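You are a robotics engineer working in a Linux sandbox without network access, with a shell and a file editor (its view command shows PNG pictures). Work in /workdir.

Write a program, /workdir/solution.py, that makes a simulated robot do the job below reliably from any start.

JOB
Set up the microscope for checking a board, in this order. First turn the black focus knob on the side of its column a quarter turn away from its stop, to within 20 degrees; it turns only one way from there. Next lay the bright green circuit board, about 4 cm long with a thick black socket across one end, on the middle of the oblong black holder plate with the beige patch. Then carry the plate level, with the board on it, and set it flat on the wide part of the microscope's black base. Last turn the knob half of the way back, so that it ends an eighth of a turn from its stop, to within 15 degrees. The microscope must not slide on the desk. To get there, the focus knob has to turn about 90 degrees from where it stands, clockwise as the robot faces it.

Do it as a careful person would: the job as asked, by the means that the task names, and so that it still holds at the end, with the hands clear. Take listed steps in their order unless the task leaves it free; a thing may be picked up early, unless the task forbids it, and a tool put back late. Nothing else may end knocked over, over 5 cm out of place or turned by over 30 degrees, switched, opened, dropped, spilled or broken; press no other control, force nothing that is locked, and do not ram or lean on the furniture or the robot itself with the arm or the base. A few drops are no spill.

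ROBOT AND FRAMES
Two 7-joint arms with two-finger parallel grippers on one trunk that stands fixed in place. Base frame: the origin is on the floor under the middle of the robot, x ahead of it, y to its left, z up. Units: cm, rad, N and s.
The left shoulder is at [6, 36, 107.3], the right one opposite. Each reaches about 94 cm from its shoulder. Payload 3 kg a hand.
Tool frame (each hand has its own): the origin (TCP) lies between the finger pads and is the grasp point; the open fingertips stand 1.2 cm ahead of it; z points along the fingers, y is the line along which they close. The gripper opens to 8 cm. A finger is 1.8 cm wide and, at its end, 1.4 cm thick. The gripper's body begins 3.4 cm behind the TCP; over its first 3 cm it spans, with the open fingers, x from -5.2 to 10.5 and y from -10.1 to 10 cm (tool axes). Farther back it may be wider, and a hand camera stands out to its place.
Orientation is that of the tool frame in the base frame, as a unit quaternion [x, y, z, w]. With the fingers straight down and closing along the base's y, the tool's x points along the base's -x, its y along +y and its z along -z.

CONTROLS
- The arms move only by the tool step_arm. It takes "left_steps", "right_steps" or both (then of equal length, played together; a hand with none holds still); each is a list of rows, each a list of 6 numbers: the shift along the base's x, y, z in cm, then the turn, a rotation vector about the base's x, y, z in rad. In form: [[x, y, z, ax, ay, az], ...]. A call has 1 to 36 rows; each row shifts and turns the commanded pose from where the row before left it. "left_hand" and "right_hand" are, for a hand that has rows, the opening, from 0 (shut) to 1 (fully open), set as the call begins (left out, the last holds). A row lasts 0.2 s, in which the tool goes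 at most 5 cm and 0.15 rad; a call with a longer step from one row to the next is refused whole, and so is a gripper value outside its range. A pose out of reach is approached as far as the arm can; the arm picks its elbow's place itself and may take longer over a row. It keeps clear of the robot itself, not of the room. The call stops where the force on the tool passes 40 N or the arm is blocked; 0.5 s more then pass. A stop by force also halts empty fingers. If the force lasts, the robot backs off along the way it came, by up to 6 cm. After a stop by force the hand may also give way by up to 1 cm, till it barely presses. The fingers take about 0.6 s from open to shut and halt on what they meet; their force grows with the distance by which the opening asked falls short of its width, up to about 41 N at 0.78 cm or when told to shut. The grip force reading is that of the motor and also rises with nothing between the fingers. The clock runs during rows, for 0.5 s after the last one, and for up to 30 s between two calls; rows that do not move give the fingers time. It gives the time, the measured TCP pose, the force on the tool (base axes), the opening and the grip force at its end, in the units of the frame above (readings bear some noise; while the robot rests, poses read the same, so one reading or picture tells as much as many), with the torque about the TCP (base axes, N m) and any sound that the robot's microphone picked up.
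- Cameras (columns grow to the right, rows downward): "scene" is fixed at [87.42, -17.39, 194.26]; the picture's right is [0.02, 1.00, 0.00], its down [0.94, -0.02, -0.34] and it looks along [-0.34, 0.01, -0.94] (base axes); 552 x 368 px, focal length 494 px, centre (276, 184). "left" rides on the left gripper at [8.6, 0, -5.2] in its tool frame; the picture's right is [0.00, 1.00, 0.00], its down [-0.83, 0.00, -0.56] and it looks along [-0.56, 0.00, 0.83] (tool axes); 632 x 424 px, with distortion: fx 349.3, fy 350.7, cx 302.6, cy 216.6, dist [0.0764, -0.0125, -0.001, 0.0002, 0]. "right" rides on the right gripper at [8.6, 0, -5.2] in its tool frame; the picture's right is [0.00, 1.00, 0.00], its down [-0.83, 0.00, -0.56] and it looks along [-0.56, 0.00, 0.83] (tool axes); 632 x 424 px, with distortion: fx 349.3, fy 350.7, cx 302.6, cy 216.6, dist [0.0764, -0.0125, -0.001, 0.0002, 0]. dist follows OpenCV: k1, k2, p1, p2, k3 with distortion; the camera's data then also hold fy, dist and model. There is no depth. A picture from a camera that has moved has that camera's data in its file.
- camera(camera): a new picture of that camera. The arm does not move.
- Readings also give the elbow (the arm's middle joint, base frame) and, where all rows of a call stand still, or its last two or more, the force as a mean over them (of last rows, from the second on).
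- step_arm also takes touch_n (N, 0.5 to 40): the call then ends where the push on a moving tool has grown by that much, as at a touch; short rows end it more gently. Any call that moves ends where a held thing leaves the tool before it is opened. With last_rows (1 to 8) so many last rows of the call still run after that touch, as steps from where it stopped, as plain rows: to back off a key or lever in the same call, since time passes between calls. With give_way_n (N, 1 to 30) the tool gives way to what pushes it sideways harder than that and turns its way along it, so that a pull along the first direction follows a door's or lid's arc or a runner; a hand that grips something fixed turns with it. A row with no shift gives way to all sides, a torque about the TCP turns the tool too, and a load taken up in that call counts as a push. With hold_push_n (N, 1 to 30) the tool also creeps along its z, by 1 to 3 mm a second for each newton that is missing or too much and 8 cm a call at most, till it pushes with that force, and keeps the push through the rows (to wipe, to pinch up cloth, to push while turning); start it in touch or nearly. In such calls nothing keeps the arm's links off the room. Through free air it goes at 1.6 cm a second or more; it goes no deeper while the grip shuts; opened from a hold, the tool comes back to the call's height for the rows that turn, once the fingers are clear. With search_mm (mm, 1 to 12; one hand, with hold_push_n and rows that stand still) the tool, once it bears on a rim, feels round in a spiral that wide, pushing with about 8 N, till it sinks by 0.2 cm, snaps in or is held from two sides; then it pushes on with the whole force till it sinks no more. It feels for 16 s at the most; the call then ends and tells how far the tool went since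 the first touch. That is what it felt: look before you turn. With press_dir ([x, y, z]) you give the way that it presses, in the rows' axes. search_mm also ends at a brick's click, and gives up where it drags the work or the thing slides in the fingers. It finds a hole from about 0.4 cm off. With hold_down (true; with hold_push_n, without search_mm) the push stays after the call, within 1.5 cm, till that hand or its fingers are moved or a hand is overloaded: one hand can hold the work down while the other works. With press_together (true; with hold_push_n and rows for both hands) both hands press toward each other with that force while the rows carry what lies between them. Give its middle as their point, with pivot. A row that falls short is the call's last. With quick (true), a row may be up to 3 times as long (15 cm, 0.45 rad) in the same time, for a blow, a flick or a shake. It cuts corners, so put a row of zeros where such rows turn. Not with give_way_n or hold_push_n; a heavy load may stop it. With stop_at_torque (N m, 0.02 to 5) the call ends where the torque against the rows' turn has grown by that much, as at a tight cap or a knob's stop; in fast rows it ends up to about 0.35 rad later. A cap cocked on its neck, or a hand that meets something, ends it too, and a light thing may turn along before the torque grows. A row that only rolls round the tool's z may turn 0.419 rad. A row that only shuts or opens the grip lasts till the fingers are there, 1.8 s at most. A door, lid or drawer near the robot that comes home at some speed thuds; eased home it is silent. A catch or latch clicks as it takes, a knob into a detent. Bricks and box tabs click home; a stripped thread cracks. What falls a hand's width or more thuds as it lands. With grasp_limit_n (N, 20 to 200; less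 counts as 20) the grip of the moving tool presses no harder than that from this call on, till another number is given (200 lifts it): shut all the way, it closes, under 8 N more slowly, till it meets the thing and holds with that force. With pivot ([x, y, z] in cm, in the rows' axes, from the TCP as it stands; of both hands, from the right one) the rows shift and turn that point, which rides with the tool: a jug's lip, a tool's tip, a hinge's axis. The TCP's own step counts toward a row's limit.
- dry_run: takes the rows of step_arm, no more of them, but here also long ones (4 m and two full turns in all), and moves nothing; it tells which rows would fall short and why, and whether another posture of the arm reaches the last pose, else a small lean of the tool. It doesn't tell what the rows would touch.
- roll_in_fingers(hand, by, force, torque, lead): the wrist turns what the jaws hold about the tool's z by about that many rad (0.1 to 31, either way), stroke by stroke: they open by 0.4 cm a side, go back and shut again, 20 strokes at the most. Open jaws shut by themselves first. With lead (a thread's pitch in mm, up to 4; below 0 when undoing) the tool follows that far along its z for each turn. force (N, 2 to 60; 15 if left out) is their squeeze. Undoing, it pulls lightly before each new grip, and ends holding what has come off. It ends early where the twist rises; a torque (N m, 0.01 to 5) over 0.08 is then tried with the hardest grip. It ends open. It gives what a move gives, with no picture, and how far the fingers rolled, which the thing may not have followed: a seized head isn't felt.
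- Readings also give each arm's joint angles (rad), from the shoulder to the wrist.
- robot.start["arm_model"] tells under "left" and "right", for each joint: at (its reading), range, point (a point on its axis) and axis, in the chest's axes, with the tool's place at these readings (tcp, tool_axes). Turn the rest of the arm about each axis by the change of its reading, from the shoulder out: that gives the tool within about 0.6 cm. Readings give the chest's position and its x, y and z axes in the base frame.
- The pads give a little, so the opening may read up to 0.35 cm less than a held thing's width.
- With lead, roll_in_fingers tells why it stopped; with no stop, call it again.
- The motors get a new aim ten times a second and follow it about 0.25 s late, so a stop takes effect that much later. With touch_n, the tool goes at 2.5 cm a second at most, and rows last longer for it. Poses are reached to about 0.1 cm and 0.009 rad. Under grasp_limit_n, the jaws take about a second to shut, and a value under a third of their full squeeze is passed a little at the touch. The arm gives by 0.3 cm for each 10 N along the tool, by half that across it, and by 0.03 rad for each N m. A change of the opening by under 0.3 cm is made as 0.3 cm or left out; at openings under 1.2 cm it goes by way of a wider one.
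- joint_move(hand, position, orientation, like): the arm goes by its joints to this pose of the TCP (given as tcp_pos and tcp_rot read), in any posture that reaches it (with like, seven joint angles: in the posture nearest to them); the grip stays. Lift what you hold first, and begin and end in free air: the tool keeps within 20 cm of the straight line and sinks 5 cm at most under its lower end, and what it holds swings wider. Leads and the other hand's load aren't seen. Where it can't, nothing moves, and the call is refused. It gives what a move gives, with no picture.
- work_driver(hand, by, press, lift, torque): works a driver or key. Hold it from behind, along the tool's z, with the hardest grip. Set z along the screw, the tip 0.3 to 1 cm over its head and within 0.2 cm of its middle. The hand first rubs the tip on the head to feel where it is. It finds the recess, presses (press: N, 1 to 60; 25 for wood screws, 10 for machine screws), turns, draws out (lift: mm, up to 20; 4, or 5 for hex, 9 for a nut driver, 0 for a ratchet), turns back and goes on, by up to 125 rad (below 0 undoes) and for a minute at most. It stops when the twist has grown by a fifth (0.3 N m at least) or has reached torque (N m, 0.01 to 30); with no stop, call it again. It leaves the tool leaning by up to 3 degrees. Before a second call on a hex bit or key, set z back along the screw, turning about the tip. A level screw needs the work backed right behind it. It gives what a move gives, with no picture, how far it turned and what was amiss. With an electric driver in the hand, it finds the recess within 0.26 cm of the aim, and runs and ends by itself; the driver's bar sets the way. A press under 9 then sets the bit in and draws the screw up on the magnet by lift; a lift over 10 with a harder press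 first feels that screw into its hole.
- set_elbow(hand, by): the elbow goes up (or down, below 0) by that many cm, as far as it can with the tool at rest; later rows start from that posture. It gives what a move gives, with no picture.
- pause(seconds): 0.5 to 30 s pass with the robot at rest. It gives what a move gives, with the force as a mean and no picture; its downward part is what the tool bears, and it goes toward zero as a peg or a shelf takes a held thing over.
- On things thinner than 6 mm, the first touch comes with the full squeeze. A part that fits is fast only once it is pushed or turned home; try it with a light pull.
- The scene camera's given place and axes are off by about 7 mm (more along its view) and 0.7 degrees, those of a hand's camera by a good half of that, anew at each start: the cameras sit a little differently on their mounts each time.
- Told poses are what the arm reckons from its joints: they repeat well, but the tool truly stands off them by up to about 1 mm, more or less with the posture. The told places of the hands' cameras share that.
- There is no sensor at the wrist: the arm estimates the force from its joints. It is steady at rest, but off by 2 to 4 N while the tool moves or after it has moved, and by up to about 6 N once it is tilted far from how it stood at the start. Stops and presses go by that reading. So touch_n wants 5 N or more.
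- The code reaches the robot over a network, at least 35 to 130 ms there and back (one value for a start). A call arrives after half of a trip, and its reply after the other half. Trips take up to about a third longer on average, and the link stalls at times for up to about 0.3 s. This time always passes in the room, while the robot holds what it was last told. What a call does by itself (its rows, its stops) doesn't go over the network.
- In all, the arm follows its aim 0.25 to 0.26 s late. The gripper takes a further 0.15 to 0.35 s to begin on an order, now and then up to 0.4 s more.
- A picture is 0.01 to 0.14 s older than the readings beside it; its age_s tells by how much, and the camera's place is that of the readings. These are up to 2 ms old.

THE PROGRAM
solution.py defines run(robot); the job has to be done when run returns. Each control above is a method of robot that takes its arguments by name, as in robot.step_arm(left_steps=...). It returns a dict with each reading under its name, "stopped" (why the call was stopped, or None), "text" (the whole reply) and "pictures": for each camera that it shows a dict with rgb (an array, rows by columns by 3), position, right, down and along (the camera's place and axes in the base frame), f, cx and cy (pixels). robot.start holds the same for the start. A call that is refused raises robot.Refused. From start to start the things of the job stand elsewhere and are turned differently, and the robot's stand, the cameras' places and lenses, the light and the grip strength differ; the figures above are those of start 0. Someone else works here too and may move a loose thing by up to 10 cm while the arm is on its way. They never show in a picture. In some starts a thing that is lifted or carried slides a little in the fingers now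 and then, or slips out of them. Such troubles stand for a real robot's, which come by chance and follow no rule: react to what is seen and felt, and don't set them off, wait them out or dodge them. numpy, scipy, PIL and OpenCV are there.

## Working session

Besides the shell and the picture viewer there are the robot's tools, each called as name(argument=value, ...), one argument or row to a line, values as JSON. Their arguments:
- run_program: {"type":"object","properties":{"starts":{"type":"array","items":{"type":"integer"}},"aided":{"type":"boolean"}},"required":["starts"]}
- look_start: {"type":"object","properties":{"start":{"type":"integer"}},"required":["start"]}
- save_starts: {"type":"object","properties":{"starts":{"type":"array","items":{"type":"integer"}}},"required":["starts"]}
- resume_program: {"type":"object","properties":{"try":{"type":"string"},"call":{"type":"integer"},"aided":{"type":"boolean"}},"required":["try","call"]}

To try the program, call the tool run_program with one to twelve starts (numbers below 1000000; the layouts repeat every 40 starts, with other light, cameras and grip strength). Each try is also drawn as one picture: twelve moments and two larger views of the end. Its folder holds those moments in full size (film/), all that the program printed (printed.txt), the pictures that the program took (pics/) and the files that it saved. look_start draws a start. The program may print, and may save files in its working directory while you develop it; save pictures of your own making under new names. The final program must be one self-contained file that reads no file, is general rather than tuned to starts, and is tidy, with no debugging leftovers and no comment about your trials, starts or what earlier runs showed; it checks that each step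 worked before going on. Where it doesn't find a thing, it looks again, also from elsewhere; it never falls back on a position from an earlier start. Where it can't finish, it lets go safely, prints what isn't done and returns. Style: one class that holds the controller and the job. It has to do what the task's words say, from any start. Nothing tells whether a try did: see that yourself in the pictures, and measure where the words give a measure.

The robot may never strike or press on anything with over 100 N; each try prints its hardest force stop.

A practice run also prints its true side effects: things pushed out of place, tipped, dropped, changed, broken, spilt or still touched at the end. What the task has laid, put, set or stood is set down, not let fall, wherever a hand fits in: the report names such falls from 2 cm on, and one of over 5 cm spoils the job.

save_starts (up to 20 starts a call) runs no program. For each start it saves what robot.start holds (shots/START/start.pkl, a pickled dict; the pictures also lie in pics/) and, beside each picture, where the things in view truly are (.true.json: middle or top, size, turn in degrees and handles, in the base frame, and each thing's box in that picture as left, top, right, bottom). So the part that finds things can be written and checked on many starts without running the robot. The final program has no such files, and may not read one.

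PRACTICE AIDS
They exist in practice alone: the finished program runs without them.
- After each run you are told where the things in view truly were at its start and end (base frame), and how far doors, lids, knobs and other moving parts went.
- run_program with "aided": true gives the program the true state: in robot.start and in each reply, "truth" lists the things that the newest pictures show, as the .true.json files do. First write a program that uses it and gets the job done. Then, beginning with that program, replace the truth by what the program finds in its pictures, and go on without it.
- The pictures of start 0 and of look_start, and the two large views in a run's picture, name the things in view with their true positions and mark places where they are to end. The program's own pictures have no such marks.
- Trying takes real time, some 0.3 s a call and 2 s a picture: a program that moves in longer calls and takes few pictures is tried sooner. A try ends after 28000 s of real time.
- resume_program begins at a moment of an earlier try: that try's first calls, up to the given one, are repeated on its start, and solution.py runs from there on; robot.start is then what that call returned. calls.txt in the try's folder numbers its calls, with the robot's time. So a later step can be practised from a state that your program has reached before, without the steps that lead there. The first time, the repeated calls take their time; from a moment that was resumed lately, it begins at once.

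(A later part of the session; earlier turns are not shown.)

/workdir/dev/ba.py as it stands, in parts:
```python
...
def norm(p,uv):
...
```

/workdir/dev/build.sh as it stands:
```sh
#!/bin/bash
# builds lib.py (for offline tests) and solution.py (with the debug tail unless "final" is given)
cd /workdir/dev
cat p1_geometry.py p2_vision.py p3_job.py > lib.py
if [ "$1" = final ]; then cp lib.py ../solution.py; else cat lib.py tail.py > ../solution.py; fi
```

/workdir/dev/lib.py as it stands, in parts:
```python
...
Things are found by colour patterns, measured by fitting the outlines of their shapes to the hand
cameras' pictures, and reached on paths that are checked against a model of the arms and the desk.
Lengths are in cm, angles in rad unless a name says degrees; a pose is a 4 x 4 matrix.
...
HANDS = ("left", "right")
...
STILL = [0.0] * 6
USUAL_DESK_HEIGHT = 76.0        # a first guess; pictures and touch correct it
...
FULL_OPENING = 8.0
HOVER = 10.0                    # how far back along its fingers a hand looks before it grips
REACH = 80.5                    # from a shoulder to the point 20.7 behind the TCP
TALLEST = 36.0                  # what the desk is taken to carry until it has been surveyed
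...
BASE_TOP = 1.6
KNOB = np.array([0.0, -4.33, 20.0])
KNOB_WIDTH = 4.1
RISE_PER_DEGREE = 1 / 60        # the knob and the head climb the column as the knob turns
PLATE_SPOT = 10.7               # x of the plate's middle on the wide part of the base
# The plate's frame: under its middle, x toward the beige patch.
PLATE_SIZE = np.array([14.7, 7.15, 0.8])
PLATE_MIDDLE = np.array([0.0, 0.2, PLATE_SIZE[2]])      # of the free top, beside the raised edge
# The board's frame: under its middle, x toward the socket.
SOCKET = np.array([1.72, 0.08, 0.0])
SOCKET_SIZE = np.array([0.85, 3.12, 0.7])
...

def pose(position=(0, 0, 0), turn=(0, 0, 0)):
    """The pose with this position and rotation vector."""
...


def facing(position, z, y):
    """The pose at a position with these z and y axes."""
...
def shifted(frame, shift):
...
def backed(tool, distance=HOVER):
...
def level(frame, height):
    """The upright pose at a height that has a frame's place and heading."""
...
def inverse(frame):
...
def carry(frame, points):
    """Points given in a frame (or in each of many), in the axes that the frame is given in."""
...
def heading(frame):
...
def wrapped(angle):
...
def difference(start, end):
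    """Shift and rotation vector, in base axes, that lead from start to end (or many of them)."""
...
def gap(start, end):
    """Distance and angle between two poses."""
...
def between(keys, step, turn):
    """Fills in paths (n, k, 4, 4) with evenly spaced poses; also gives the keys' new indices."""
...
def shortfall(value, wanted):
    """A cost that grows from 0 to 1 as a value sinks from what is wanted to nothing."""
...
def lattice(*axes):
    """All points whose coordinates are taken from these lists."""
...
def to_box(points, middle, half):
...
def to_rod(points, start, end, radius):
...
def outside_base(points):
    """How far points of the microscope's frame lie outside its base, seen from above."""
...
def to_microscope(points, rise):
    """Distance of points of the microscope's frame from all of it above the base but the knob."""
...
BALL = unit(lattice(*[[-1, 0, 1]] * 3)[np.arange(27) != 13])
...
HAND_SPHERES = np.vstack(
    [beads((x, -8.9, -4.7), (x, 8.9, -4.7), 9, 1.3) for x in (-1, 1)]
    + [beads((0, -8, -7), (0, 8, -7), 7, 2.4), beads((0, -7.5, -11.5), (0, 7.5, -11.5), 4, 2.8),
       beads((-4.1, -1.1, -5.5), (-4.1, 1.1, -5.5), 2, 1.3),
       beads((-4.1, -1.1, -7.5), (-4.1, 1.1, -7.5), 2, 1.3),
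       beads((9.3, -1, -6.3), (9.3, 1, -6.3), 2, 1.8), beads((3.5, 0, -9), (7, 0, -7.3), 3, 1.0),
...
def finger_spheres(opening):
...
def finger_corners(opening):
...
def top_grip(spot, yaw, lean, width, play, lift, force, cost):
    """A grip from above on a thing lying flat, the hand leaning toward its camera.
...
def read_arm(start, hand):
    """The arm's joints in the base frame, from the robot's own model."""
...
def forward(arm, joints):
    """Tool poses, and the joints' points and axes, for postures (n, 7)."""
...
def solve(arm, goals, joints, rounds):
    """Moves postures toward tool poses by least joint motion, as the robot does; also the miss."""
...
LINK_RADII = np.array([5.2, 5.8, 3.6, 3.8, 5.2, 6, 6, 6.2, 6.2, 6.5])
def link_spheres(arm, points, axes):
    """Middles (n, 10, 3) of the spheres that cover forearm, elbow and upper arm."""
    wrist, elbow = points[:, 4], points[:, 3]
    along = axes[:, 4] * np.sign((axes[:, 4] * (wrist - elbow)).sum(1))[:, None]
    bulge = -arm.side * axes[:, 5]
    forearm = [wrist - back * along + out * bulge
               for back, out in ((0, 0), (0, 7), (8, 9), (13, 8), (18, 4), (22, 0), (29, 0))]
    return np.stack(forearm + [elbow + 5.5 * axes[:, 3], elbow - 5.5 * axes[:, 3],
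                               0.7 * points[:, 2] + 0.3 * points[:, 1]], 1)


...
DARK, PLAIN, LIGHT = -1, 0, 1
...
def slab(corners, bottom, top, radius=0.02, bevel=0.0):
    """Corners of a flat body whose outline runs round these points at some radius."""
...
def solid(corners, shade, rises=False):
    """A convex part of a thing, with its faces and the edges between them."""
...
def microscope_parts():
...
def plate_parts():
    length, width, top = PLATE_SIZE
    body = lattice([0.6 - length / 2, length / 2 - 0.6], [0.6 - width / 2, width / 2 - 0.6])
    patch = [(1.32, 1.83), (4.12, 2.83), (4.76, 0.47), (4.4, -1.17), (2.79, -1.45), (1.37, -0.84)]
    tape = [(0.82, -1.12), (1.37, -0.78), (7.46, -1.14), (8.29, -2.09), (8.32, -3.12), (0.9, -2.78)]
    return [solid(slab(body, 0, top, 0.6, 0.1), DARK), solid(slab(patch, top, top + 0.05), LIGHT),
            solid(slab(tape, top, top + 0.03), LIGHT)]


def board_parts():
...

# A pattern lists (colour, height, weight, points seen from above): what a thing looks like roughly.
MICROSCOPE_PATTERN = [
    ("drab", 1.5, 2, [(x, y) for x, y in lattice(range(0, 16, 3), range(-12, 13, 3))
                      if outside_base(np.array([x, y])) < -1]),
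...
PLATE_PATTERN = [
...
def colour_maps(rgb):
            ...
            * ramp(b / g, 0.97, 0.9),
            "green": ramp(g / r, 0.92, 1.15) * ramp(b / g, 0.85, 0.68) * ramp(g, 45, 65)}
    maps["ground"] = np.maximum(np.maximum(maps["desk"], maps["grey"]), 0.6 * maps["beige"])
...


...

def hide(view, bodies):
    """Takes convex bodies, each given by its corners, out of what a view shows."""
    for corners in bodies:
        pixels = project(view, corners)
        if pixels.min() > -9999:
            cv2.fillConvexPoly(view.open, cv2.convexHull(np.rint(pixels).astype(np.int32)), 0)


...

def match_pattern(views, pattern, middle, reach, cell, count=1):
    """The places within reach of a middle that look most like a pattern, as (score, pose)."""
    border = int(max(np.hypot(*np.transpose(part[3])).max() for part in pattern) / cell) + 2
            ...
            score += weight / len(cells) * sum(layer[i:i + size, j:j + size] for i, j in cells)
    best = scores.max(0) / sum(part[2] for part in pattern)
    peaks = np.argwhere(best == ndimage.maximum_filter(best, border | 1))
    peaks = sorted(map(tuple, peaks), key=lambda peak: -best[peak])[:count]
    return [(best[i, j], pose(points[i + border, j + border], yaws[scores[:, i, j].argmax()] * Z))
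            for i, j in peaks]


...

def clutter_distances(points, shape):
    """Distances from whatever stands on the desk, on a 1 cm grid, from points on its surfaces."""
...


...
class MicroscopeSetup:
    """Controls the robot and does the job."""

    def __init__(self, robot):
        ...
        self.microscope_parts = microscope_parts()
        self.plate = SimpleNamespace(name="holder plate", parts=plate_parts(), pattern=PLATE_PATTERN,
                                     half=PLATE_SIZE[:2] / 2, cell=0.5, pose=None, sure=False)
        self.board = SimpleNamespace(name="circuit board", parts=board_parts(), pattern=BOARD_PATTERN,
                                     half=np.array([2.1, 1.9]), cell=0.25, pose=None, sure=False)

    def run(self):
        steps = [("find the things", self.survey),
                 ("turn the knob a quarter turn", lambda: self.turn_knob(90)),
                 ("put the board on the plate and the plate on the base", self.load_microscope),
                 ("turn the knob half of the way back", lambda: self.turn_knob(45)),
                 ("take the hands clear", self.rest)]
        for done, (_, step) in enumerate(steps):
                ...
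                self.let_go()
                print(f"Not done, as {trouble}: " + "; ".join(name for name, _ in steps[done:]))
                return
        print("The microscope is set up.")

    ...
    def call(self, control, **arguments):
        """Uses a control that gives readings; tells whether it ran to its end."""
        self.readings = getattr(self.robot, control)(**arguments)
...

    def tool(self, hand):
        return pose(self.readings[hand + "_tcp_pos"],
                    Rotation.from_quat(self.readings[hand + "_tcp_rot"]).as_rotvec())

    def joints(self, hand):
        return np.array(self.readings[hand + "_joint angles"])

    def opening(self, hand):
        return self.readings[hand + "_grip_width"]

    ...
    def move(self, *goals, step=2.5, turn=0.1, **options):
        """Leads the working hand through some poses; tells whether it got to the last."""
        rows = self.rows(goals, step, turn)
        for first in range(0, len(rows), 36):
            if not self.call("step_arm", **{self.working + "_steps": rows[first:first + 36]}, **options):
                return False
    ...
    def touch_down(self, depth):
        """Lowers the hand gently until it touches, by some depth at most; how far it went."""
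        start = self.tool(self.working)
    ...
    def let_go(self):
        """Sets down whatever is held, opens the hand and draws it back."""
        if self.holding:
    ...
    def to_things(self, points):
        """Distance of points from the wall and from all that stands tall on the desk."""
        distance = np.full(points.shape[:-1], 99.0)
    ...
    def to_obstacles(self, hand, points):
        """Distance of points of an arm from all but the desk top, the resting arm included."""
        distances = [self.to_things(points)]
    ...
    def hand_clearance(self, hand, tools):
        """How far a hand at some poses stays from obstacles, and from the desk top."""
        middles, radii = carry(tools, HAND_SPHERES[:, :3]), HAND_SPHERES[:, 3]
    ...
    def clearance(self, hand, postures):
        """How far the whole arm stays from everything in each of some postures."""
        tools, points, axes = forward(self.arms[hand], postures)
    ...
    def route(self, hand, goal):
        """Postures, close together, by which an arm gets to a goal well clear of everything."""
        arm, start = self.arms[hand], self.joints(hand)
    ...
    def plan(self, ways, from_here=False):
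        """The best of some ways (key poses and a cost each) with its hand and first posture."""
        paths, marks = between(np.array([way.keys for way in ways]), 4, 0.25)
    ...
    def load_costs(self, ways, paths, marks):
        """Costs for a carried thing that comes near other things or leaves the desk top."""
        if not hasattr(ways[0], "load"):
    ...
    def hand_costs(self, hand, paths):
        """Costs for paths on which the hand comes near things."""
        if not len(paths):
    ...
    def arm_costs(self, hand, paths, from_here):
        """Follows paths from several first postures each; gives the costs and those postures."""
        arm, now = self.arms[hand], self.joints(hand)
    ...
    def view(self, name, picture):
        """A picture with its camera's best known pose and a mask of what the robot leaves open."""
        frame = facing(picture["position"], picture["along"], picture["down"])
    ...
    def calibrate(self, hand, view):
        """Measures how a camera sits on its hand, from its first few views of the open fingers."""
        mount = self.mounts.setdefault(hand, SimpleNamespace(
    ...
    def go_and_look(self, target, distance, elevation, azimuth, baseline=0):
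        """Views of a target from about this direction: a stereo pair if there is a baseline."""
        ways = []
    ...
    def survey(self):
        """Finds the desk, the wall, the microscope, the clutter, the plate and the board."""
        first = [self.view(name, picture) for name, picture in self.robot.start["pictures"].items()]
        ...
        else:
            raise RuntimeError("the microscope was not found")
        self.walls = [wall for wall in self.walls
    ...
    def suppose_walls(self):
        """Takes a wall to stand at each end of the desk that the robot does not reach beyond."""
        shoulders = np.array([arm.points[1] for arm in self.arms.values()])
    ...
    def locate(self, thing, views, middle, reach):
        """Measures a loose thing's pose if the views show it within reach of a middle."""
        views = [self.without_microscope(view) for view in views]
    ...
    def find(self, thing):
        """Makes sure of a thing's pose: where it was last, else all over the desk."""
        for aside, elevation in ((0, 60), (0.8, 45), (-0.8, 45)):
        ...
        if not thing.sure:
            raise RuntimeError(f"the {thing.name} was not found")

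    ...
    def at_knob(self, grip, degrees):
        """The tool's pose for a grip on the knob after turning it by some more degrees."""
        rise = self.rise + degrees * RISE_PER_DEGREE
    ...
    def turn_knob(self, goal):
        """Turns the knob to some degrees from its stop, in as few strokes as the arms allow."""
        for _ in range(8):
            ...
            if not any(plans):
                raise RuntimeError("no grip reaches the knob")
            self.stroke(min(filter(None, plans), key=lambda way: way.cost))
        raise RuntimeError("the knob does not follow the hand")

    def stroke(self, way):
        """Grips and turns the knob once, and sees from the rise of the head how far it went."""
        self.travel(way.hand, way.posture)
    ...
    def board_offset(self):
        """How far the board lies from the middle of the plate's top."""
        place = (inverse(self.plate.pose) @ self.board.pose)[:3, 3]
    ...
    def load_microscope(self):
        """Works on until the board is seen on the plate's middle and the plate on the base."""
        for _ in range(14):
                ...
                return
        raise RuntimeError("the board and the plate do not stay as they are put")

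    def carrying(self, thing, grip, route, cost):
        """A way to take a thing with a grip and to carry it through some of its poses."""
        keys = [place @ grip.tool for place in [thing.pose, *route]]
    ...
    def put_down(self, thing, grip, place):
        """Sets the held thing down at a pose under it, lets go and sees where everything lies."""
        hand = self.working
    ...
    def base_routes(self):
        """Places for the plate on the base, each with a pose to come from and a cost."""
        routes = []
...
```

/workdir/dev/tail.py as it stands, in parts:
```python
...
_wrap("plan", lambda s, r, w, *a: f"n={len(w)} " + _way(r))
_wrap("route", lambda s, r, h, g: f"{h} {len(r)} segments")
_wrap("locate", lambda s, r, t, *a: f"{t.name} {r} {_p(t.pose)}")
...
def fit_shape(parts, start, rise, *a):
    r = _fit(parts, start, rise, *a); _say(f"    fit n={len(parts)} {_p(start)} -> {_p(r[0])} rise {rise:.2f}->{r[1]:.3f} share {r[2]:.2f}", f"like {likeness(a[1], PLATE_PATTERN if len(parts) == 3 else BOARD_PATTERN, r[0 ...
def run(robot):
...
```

View /workdir/pics/v.png

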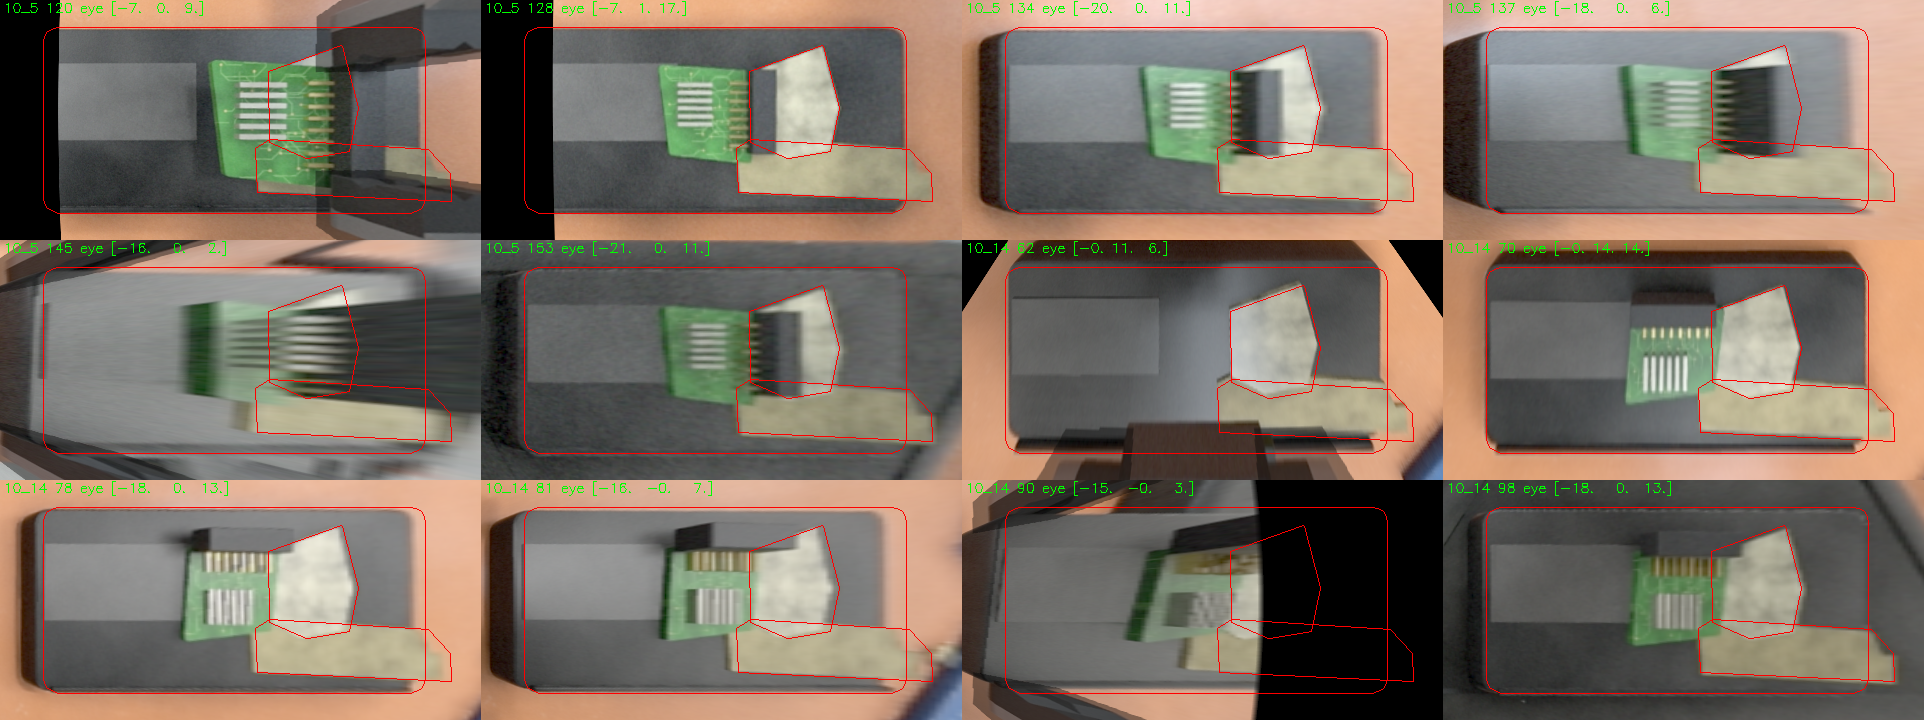

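```bash
cd /workdir/dev && cat > t7.py <<'E'
from replay import *
for run in "10_4 10_0 10_5 10_13 10_14 10_22".split():
    d=record(run); arms={h:read_arm(d['start'],h) for h in HANDS}; out=[]
    for name,k,r in d['calls']:
        if name!='joint_move': continue
        a=arms[k['hand']]; q=np.array(k['like']); t,p,ax=forward(a,q[None]); m=link_spheres(a,p,ax)[0]; s=a.points[1]
        c=(to_rod(m,s-33*Z,s+5*Z,9)-LINK_RADII)[:5].min(); h=(to_rod(carry(t[0],HAND_SPHERES[:,:3]),s-33*Z,s+10*Z,9)-HAND_SPHERES[:,3]).min()
        out.append((round(c,1),round(h,1),round(q[3],2),isinstance(r,dict)))
    print(run,[tuple(map(float,o)) for o in sorted(out)[:7]])
print(a.low,a.high)
E
python t7.py
python - <<'E'
import json
for t in json.load(open('/workdir/shots/28/pics/000_scene.true.json'))['things']: print(t)
E
```

```text
10_4 [(1.3, 9.5, 2.96, 0.0), (1.3, 9.5, 2.96, 0.0), (1.3, 9.5, 2.96, 0.0), (1.3, 9.5, 2.96, 0.0), (4.9, 15.4, 2.85, 1.0), (9.9, 16.9, 2.74, 1.0), (13.4, 17.0, 2.69, 1.0)]
10_0 [(17.9, 15.7, 2.31, 1.0), (18.8, 13.2, 2.3, 1.0), (18.8, 13.2, 2.3, 1.0), (18.8, 13.2, 2.3, 1.0), (19.9, 16.0, 2.23, 1.0), (21.5, 20.5, 2.17, 1.0), (24.3, 24.2, 2.01, 1.0)]
10_5 [(18.8, 13.2, 2.3, 1.0), (18.8, 13.2, 2.3, 1.0), (18.8, 13.2, 2.3, 1.0), (18.8, 13.2, 2.3, 1.0), (18.8, 13.2, 2.3, 1.0), (18.8, 13.2, 2.3, 1.0), (18.8, 13.2, 2.3, 1.0)]
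10_13 [(18.3, 20.9, 2.35, 1.0), (18.5, 29.5, 2.39, 1.0), (18.8, 13.2, 2.3, 1.0), (18.8, 13.2, 2.3, 1.0), (18.8, 13.2, 2.3, 1.0), (18.8, 13.2, 2.3, 1.0), (18.8, 13.2, 2.3, 1.0)]
10_14 [(18.8, 13.2, 2.3, 1.0), (18.8, 13.2, 2.3, 1.0), (18.8, 13.2, 2.3, 1.0), (18.8, 13.2, 2.3, 1.0), (18.8, 13.2, 2.3, 1.0), (21.6, 23.7, 2.16, 1.0), (24.9, 24.9, 2.07, 1.0)]
10_22 [(12.5, 28.2, 2.56, 1.0), (13.1, 28.8, 2.48, 1.0), (14.6, 28.7, 2.38, 1.0), (15.2, 28.9, 2.4, 1.0), (16.0, 29.9, 2.45, 1.0), (16.0, 32.0, 2.35, 1.0), (16.1, 25.7, 2.31, 1.0)]
[-2.86 -1.73 -2.86  0.1  -2.86 -0.58 -3.65] [2.86 1.73 2.86 3.04 2.86 3.12 2.08]
{'name': 'focus knob', 'centre': [60.9, -22.4, 96.0], 'handles': [[60.9, -22.1, 96.0]], 'moves': 'turns', 'axis': [0.0, 1.0, 0.0], 'pivot': [60.9, -23.9, 96.0], 'now': -0.0, 'shut_open': [0.0, 300.0], 'box': [189, 243, 203, 266]}
{'name': 'green test board', 'centre': [57.3, 24.0, 76.3], 'size': [4.3, 3.8, 0.7], 'yaw': 156.0, 'tilt': 0, 'foot_top_z': [76.0, 76.7], 'box': [407, 243, 428, 265]}
{'name': 'board holder', 'top': [55.6, 11.6, 76.8], 'size': [12.0, 5.6], 'yaw': -60.0}
{'name': 'black board holder', 'centre': [55.3, 11.4, 76.5], 'size': [15.0, 7.2, 1.0], 'yaw': -60.0, 'tilt': 0, 'foot_top_z': [76.0, 77.0], 'box': [322, 216, 397, 274]}
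{'name': 'stereo microscope', 'centre': [54.4, -26.6, 92.6], 'size': [19.0, 28.5, 33.3], 'yaw': 180.0, 'tilt': 0, 'foot_top_z': [76.0, 109.3], 'box': [132, 196, 258, 281]}
{'name': 'microscope light key', 'centre': [60.9, -26.5, 109.4], 'handles': [[60.9, -26.5, 109.5]], 'moves': 'slides', 'axis': [0.0, 0.0, -1.0], 'now': -0.0, 'shut_open': [0.0, 0.2], 'box': [155, 236, 166, 248]}
{'name': 'microscope head', 'centre': [52.7, -27.1, 97.2], 'moves': 'slides', 'axis': [0.0, 0.0, 1.0], 'now': -0.0, 'shut_open': [0.0, 5.0], 'box': [138, 145, 203, 270]}
```

```bash
cd /workdir/dev && cp p3_job.py p3_job.v1 && cp p2_vision.py p2_vision.v1 && cp p1_geometry.py p1_geometry.v1 && python - <<'E'
import re
def sub(path, old, new):
    s=open(path).read(); assert s.count(old)==1,(path,old,s.count(old)); open(path,'w').write(s.replace(old,new))
P1,P2,P3='p1_geometry.py','p2_vision.py','p3_job.py'
sub(P1,"PLATE_SIZE = np.array([14.7, 7.15, 0.8])","PLATE_SIZE = np.array([14.5, 7.15, 0.76])")
sub(P2,'''    body = lattice([0.6 - length / 2, length / 2 - 0.6], [0.6 - width / 2, width / 2 - 0.6])
''','''    body = lattice([-1, 1], [-1, 1]) * [length / 2 - 0.6, width / 2 - 0.6]
    strip = lattice([-7.15, -1.47], [-0.73, 2.18])
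''')
sub(P2,'''    return [solid(slab(body, 0, top, 0.6, 0.1), DARK), solid(slab(patch, top, top + 0.05), LIGHT),
            solid(slab(tape, top, top + 0.03), LIGHT)]''','''    return [solid(slab(body, 0, top, 0.6, 0.12), DARK)] + [
        solid(slab(corners, top, top + thickness), LIGHT)
        for corners, thickness in ((strip, 0.02), (patch, 0.06), (tape, 0.04))]''')
sub(P2,'''"green": ramp(g / r, 0.92, 1.15) * ramp(b / g, 0.85, 0.68) * ramp(g, 45, 65)}''','''"green": ramp(g / r, 0.95, 1.15) * ramp(b / g, 0.94, 0.8) * ramp(g, 45, 65)}''')
sub(P2,'''def match_pattern(views, pattern, middle, reach, cell, count=1):
    """The places within reach of a middle that look most like a pattern, as (score, pose)."""''','''def match_pattern(views, pattern, middle, reach, cell):
    """Poses within reach of a middle that look like a pattern, the most alike first."""''')
sub(P2,'''    best = scores.max(0) / sum(part[2] for part in pattern)
    peaks = np.argwhere(best == ndimage.maximum_filter(best, border | 1))
    peaks = sorted(map(tuple, peaks), key=lambda peak: -best[peak])[:count]
    return [(best[i, j], pose(points[i + border, j + border], yaws[scores[:, i, j].argmax()] * Z))
            for i, j in peaks]''','''    best = scores.max(0)
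    peaks = np.argwhere(best == ndimage.maximum_filter(best, border | 1))
    return [pose(points[i + border, j + border], yaws[scores[:, i, j].argmax()] * Z)
            for i, j in peaks[np.argsort(-best[tuple(peaks.T)])[:200]]]''')
sub(P2,"[:, None]\n\n\n\ndef fit_desk","[:, None]\n\n\ndef fit_desk")
sub(P2,"# A pattern lists (colour, height, weight, points seen from above): what a thing looks like roughly.",
"# A pattern lists (colour, height, weight, points seen from above): what a thing looks like roughly.\n# For the plate and the board, the last entry is what lies round them.")
E
cat > p3_job.py <<'E'


# ---------------------------------------------------------------- the controller and the job

class MicroscopeSetup:
    """Controls the robot and does the job."""

    def __init__(self, robot):
        self.robot, self.readings = robot, robot.start
        self.random = np.random.default_rng(0)
        self.arms = {hand: read_arm(robot.start, hand) for hand in HANDS}
        self.rests = {hand: self.joints(hand) for hand in HANDS}
        self.mounts = {}
        self.shunned = []           # postures that an arm could not get to
        self.working = None         # the hand that is away from its rest
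        self.holding = None         # what it holds
        self.desk = self.desk_half = None
        self.desk_height = USUAL_DESK_HEIGHT
        self.walls = []
        self.map_corner = self.clutter = self.bare = None
        self.microscope, self.rise, self.knob_degrees = None, 0.0, 0.0
        self.microscope_parts = microscope_parts()
        self.plate = loose_thing("holder plate", plate_parts(), PLATE_PATTERN, PLATE_SIZE[:2], 0.5)
        self.board = loose_thing("circuit board", board_parts(), BOARD_PATTERN, BOARD_SIZE, 0.25)

    def run(self):
        steps = [("find the things", self.survey),
                 ("turn the knob a quarter turn", lambda: self.turn_knob(90)),
                 ("put the board on the plate and the plate on the base", self.load_microscope),
                 ("turn the knob half of the way back", lambda: self.turn_knob(45)),
                 ("take the hands clear", self.rest)]
        for done, (_, step) in enumerate(steps):
            try:
                step()
            except (RuntimeError, self.robot.Refused) as trouble:
                self.let_go()
                print(f"Not done, as {trouble}: " + "; ".join(name for name, _ in steps[done:]))
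                return
        print("The microscope is set up.")

    # ------------------------------------------------------------ readings and motions

    def call(self, control, **arguments):
        """Uses a control that gives readings; tells whether it ran to its end."""
        self.readings = getattr(self.robot, control)(**arguments)
        return not self.readings["stopped"]

    def tool(self, hand):
        return pose(self.readings[hand + "_tcp_pos"],
                    Rotation.from_quat(self.readings[hand + "_tcp_rot"]).as_rotvec())

    def joints(self, hand):
        return np.array(self.readings[hand + "_joint angles"])

    def opening(self, hand):
        return self.readings[hand + "_grip_width"]

    def move(self, *goals, step=2.5, turn=0.1, **options):
        """Leads the working hand through some poses; tells whether it got to the last."""
        hand = self.working
        path = between(np.array([[self.tool(hand), *goals]]), step, turn)[0][0]
        rows = np.hstack(difference(path[:-1], path[1:])).tolist()
        for first in range(0, len(rows), 36):
            if not self.call("step_arm", **{hand + "_steps": rows[first:first + 36]}, **options):
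                return False
        distance, angle = gap(self.tool(hand), goals[-1])
        return distance < 0.8 and angle < 0.07

    def set_fingers(self, opening, force=200):
        self.call("step_arm", grasp_limit_n=force, **{
            self.working + "_steps": [STILL] * 5, self.working + "_hand": opening / FULL_OPENING})

    def touch_down(self, depth):
        """Lowers the hand gently until it touches, by some depth at most; how far it went."""
        start = self.tool(self.working)
        self.move(shifted(start, -depth * Z), step=0.1, touch_n=6)
        return start[2, 3] - self.tool(self.working)[2, 3]

    def assume(self, posture):
        """Moves the working arm by its joints to a posture nearby; tells whether it got there."""
        hand = self.working
        tool = forward(self.arms[hand], posture[None])[0][0]
        try:
            return self.call("joint_move", hand=hand, position=tool[:3, 3].tolist(),
                             orientation=Rotation.from_matrix(tool[:3, :3]).as_quat().tolist(),
                             like=posture.tolist()) and np.abs(self.joints(hand) - posture).max() < 0.3
        except self.robot.Refused:
            return False

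    def travel(self, hand, goal):
        """Takes an arm to a posture, with the other arm at rest; tells whether it got there."""
        if self.working not in (None, hand):
            self.rest()
        self.working = hand
        for attempt in range(3):
            route = self.route(hand, goal, direct=attempt == 0)
            if route and all(self.assume(posture) for posture in route):
                return True
        return False

    def approach(self, ways):
        """Takes an arm to the beginning of the best of some ways, and gives that way or None."""
        for _ in range(4):
            way = self.plan(ways)
            if way is None or self.travel(way.hand, way.posture):
                return way
            self.shunned.append(way.posture)
        return None

    def rest(self):
        if self.working and not self.travel(self.working, self.rests[self.working]):
            raise RuntimeError(f"the {self.working} arm finds no clear route to its rest")
        self.working = None

    def let_go(self):
        """Sets down whatever is held, opens the hand and draws it back."""
        if self.holding:
            if self.holding != "knob":
                self.touch_down(self.tool(self.working)[2, 3] - self.desk_height)
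            self.set_fingers(FULL_OPENING)
            self.holding = None
            self.move(backed(self.tool(self.working)), touch_n=10)

    # ------------------------------------------------------------ keeping clear

    def to_things(self, points):
        """Distance of points from the wall and from all that stands tall on the desk."""
        distance = np.full(points.shape[:-1], 99.0)
        for wall in self.walls:
            distance = np.minimum(distance, points @ wall[:3] + wall[3])
        if self.clutter is None:
            return np.minimum(distance, to_box(carry(inverse(self.desk), points), 0,
                                               [*self.desk_half, TALLEST]))
        local = carry(inverse(self.microscope), points)
        near = np.hypot(local[..., 0] - 7, local[..., 1]) < 28
        distance[near] = np.minimum(distance[near], to_microscope(local[near], self.rise))
        return np.minimum(distance, ndimage.map_coordinates(
            self.clutter, np.moveaxis(points - self.map_corner, -1, 0), order=1, cval=99))

    def to_obstacles(self, hand, points):
        """Distance of points of an arm from all but the desk top, the resting arm included."""
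        distances = [self.to_things(points)]
        if self.microscope is not None:
            local = carry(inverse(self.microscope), points)
            distances += [np.maximum(outside_base(local), local[..., 2] - BASE_TOP),
                          to_box(local, KNOB + self.rise * Z, [2.1, 0.6, 2.1])]
        other = HANDS[hand == "left"]
        tool, joints, _ = forward(self.arms[other], self.rests[other][None])
        shoulder, elbow, wrist = joints[0, [1, 3, 4]]
        chain = [shoulder - 33 * Z, shoulder, elbow, wrist, backed(tool[0], 5)[:3, 3]]
        return np.min(distances + [to_rod(points, start, end, 11.5)
                                   for start, end in zip(chain, chain[1:])], 0)

    def to_own_foot(self, hand, points):
        shoulder = self.arms[hand].points[1]
        return to_rod(points, shoulder - 33 * Z, shoulder + 7 * Z, 10.5)

    def hand_clearance(self, hand, tools):
        """How far a hand at some poses stays from obstacles, and from the desk top."""
        middles, radii = carry(tools, HAND_SPHERES[:, :3]), HAND_SPHERES[:, 3]
        distance = np.minimum(self.to_obstacles(hand, middles), self.to_own_foot(hand, middles))
        return (distance - radii).min(-1), (middles[..., 2] - radii).min(-1) - self.desk_height

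    def link_clearance(self, hand, points, axes):
        middles = link_spheres(self.arms[hand], points, axes)
        distance = np.minimum(self.to_obstacles(hand, middles), middles[..., 2] - self.desk_height)
        distance[:, :5] = np.minimum(distance[:, :5], self.to_own_foot(hand, middles[:, :5]))
        return (distance - LINK_RADII).min(-1)

    def clearance(self, hand, postures):
        """How far the whole arm stays from everything in each of some postures."""
        tools, points, axes = forward(self.arms[hand], postures)
        fingers = finger_spheres(self.opening(hand))
        tips = carry(tools, fingers[:, :3])
        to_tips = np.minimum(self.to_obstacles(hand, tips), tips[..., 2] - self.desk_height)
        return np.min([*self.hand_clearance(hand, tools), self.link_clearance(hand, points, axes),
                       (to_tips - fingers[:, 3]).min(-1)], 0)

    def route(self, hand, goal, direct=True):
        """Postures, close together, by which an arm gets to a goal well clear of everything."""
        arm, start = self.arms[hand], self.joints(hand)
        ends = self.clearance(hand, np.array([start, goal])).min()
        searches = [(1, 0, 5)] * direct + [(80, 0.4, 4), (80, 0.6, 3), (160, 0.9, 2)]
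        for count, spread, margin in searches:
            shares = self.random.uniform([0, 0.5], [0.5, 1], (count, 2))[..., None]
            detours = self.random.normal(0, spread, (count, 2, 7)) * self.random.random((count, 1, 1))
            vias = np.clip(start + shares * (goal - start) + detours, arm.low + 0.1, arm.high - 0.1)
            corners = np.concatenate([np.tile(start, (count, 1, 1)), vias,
                                      np.tile(goal, (count, 1, 1))], 1)
            postures = np.linspace(corners[:, :-1], corners[:, 1:], 20, axis=2)
            clear = self.clearance(hand, postures.reshape(-1, 7)).reshape(count, -1)
            costs = (np.linalg.norm(np.diff(corners, axis=1), axis=2).sum(1)
                     + 30 * shortfall(clear, 7).mean(1))
            costs[clear.min(1) < min(margin, ends - 0.3)] = np.inf
            if np.isfinite(costs.min()):
                best = corners[costs.argmin()] if spread else [start, goal]
                return [posture for here, there in zip(best, best[1:]) for posture in
                        np.linspace(here, there, int(np.abs(there - here).max() / 0.6) + 2)[1:]]
        return []

    def is_bare(self, points):
        """Whether the desk under some points was seen to be empty."""
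        cells = np.moveaxis((points - self.map_corner)[..., :2], -1, 0)
        return ndimage.map_coordinates(self.bare, cells, order=0)

    # ------------------------------------------------------------ choosing a way

    def plan(self, ways):
        """The best of some ways (key poses and a cost each) with its hand and first posture."""
        if not ways:
            return None
        paths, marks = between(np.array([way.keys for way in ways]), 4, 0.25)
        common = np.array([way.cost for way in ways]) + self.load_costs(ways, paths, marks)
        best = SimpleNamespace(cost=np.inf)
        for hand in HANDS:
            wrists = paths[..., :3, 3] - 20.7 * paths[..., :3, 2]
            stretch = np.linalg.norm(wrists - self.arms[hand].points[1], axis=-1).max(1)
            usable = np.flatnonzero((stretch < REACH) & np.isfinite(common))
            costs = np.full(len(ways), np.inf)
            for first in range(0, len(usable), 60):
                some = usable[first:first + 60]
                costs[some] = (common[some] + self.hand_costs(hand, paths[some])
                               + 3 * shortfall(REACH - stretch[some], 8)
                               + 0.5 * (self.working not in (None, hand)))
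            order = np.argsort(costs)[:np.isfinite(costs).sum()]
            for first in range(0, len(order), 30):
                some = order[first:first + 30]
                if costs[some[0]] + 0.5 > best.cost:
                    break
                totals, postures = self.arm_costs(hand, paths[some])
                totals += costs[some, None]
                k, seed = np.unravel_index(totals.argmin(), totals.shape)
                if totals[k, seed] < best.cost:
                    best = SimpleNamespace(**{**vars(ways[some[k]]), "cost": totals[k, seed],
                                              "hand": hand, "posture": postures[k, seed]})
        return best if np.isfinite(best.cost) else None

    def load_costs(self, ways, paths, marks):
        """Costs for a carried thing that comes near other things or leaves the desk top."""
        if not hasattr(ways[0], "load"):
            return 0
        points = carry(paths[:, marks[2]:marks[-2] + 1], np.array([way.load for way in ways])[:, None])
        clear = self.to_things(points).min((1, 2))
        inside = self.desk_half - np.abs(carry(inverse(self.desk), points.mean(2))[..., :2])
        costs = 3 * shortfall(clear, 3) + 3 * shortfall(np.maximum(inside.min((1, 2)), -2), 5)
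        return np.where(clear < 0.6, np.inf, costs)

    def hand_costs(self, hand, paths):
        """Costs for paths on which the hand comes near things."""
        body, desk = (clear.min(1) for clear in self.hand_clearance(hand, paths))
        fingers = finger_spheres(FULL_OPENING)
        tips = (self.to_things(carry(paths, fingers[:, :3])) - fingers[:, 3]).min((1, 2))
        return np.where((body < 0.4) | (desk < 1) | (tips < 0.2), np.inf,
                        6 * shortfall(body, 2.5) + shortfall(body, 6) + 2 * shortfall(desk, 3))

    def arm_costs(self, hand, paths, seeds=16):
        """Follows paths from several first postures each; gives the costs and those postures."""
        arm, now = self.arms[hand], self.joints(hand)
        paths = np.repeat(paths, seeds, 0)
        x, y = (paths[:, 0, :2, 3] - arm.points[1, :2]).T
        guesses = self.random.uniform([-0.6, -0.3, -0.8, 1.2, -2.2, 0.3, arm.low[6]],
                                      [0.6, 1.0, 0.8, 2.3, 2.2, 2.2, arm.high[6]], (len(paths), 7))
        guesses[:, 0] -= arm.side * np.arctan2(y, x)
        guesses[::seeds] = now
        first = solve(arm, paths[:, 0], guesses, 40)[0]
        low = np.maximum(arm.low, [-9, -9, -9, 0.5, -9, -9, -9])
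        high = np.minimum(arm.high, [9, 9, 9, 9, 9, 2.8, 9])
        costs = 0.12 * np.linalg.norm(first - now, axis=1) + 0.3 * first[:, 2] ** 2
        for posture in self.shunned:
            costs[np.abs(first - posture).max(1) < 0.4] = np.inf
        margin, clear = np.full((2, len(paths)), np.inf)
        postures, alive = first.copy(), np.arange(len(paths))
        for k in range(paths.shape[1]):
            reached, miss = solve(arm, paths[alive, k], postures[alive], 5)
            swing = np.abs(reached - postures[alive]).max(1)
            postures[alive] = reached
            costs[alive] += 0.1 * swing + 2 * np.maximum(swing - 0.28, 0)
            margin[alive] = np.minimum(margin[alive], np.minimum(reached - low, high - reached).min(1))
            clear[alive] = np.minimum(clear[alive],
                                      self.link_clearance(hand, *forward(arm, reached)[1:]))
            failed = (miss > 0.2) | (swing > 0.5) | (margin[alive] < 0.08) | (clear[alive] < 1.5)
            costs[alive[failed]] = np.inf
            alive = alive[~failed]
            if not len(alive):
                break
        costs += 4 * shortfall(margin, 0.5) + 4 * shortfall(clear, 7)
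        return costs.reshape(-1, seeds), first.reshape(-1, seeds, 7)

    # ------------------------------------------------------------ looking

    def view(self, name, picture):
        """A picture with its camera's best known pose and a mask of what the robot leaves open."""
        frame = facing(picture["position"], picture["along"], picture["down"])
        view = SimpleNamespace(
            frame=frame, focal=np.array([picture["f"], picture.get("fy", picture["f"])]),
            centre=np.array([picture["cx"], picture["cy"]]), dist=picture.get("dist", np.zeros(5)),
            smooth=cv2.GaussianBlur(picture["rgb"].astype(np.float32), (0, 0), 0.8),
            colours=colour_maps(picture["rgb"]), open=np.ones(picture["rgb"].shape[:2], np.float32),
            doubt=np.diag(np.array([0.7, 0.7, 1.2, 0.012, 0.012, 0.012]) ** 2))
        if name in HANDS:
            self.calibrate(name, view)
            mount = self.mounts[name]
            tool = frame @ inverse(mount.told)
            tool[:3, 3] = self.tool(name)[:3, 3]
            view.frame = tool @ mount.true
            view.doubt = mount.doubt + np.diag(np.repeat([0.05, 0.002], 3) ** 2)
            view = without(view, [carry(tool, finger) for finger in finger_corners(self.opening(name))])
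        for hand in HANDS:
            if hand != name:
                tool, points, axes = forward(self.arms[hand], self.joints(hand)[None])
                middles = np.vstack([link_spheres(self.arms[hand], points, axes)[0],
                                     carry(tool[0], HAND_SPHERES[:, :3])])
                radii = 1.25 * np.r_[LINK_RADII, HAND_SPHERES[:, 3]]
                view = without(view, middles[:, None] + radii[:, None, None] * BALL)
        return view

    def calibrate(self, hand, view):
        """Measures how a camera sits on its hand, from its first few views of the open fingers."""
        mount = self.mounts.setdefault(hand, SimpleNamespace(
            told=inverse(self.tool(hand)) @ view.frame, views=[]))
        if len(mount.views) < 5 and self.opening(hand) > FULL_OPENING - 0.1:
            mount.views.append(view)
            mount.true, mount.doubt = fit_mount(mount.views, mount.told)

    def without_microscope(self, view):
        """A view in which the microscope, but for its base, hides what lies behind it."""
        return without(view, [carry(self.microscope, part.corners + part.rises * self.rise * Z)
                              for part in self.microscope_parts[1:]])

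    def look(self):
        self.call("pause", seconds=0.5)
        return self.view(self.working, self.robot.camera(camera=self.working)["pictures"][self.working])

    def go_and_look(self, target, distance, elevation, azimuth, baseline=0):
        """Views of a target from about this direction: a stereo pair if there is a baseline."""
        ways = []
        for farther, steeper, aside, up in product((0, 8), (-15, 0, 15), range(-60, 61, 20), (1, -1)):
            slope, yaw = np.radians(elevation + steeper), azimuth + np.radians(aside)
            out = np.array([np.cos(yaw), np.sin(yaw), 0])
            along = np.cos(slope) * out - np.sin(slope) * Z
            camera = facing(target - (distance + farther) * along, along,
                            up * (np.sin(slope) * out + np.cos(slope) * Z))
            tool = camera @ inverse(self.mounts["left"].told)
            ways.append(SimpleNamespace(
                keys=[shifted(tool, side * baseline / 2 * camera[:3, 0]) for side in (-1, 1)],
                cost=farther / 8 + abs(steeper) / 20 + (aside / 30) ** 2 + (up < 0)))
        way = self.approach(ways)
        if way is None:
            return []
        views = [self.look()]
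        if baseline and self.move(way.keys[1]):
            views.append(self.look())
        return views

    def scan(self, elevation, offset, baseline=0):
        """Lists of views from places along the desk."""
        stations = np.arange(-1, 2) * self.desk_half[0] / 2 + offset
        return [self.go_and_look(carry(self.desk, np.array([x, -1, 0]))[0], 58, elevation,
                                 heading(self.desk) + np.pi / 2, baseline) for x in stations]

    def survey(self):
        """Finds the desk, the wall, the microscope, the clutter, the plate and the board."""
        first = [self.view(name, picture) for name, picture in self.robot.start["pictures"].items()]
        self.desk, self.desk_half = fit_desk(first, self.desk_height)
        self.suppose_walls()
        for hand in HANDS:
            self.choose_rest(hand)
        pairs = []
        for elevation, offset in ((62, 0), (50, 15), (75, -15)):
            pairs += [pair for pair in self.scan(elevation, offset, baseline=8) if len(pair) == 2]
            if self.find_microscope([pair[0] for pair in pairs] + first) and len(pairs) > 1:
                break
        else:
            raise RuntimeError("the microscope was not found")
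        self.walls = [wall for wall in self.walls if wall @ self.microscope[:, 3] < self.desk_half[0]]
        for thing in (self.plate, self.board):
            self.locate(thing, [pair[0] for pair in pairs], self.desk[:3, 3], self.desk_half[0])
        pairs = [[self.without_microscope(view) for view in pair] for pair in pairs]
        self.map_desk(sum(pairs, []), np.vstack([stereo_points(*pair) for pair in pairs]))

    def suppose_walls(self):
        """Takes a wall to stand at each end of the desk that the robot does not reach beyond."""
        shoulders = np.array([arm.points[1] for arm in self.arms.values()])
        for side in (-1, 1):
            inward = side * self.desk[:3, 0]
            wall = np.r_[inward, self.desk_half[0] - inward @ self.desk[:3, 3]]
            if (shoulders @ inward + wall[3]).min() > 12:
                self.walls.append(wall)

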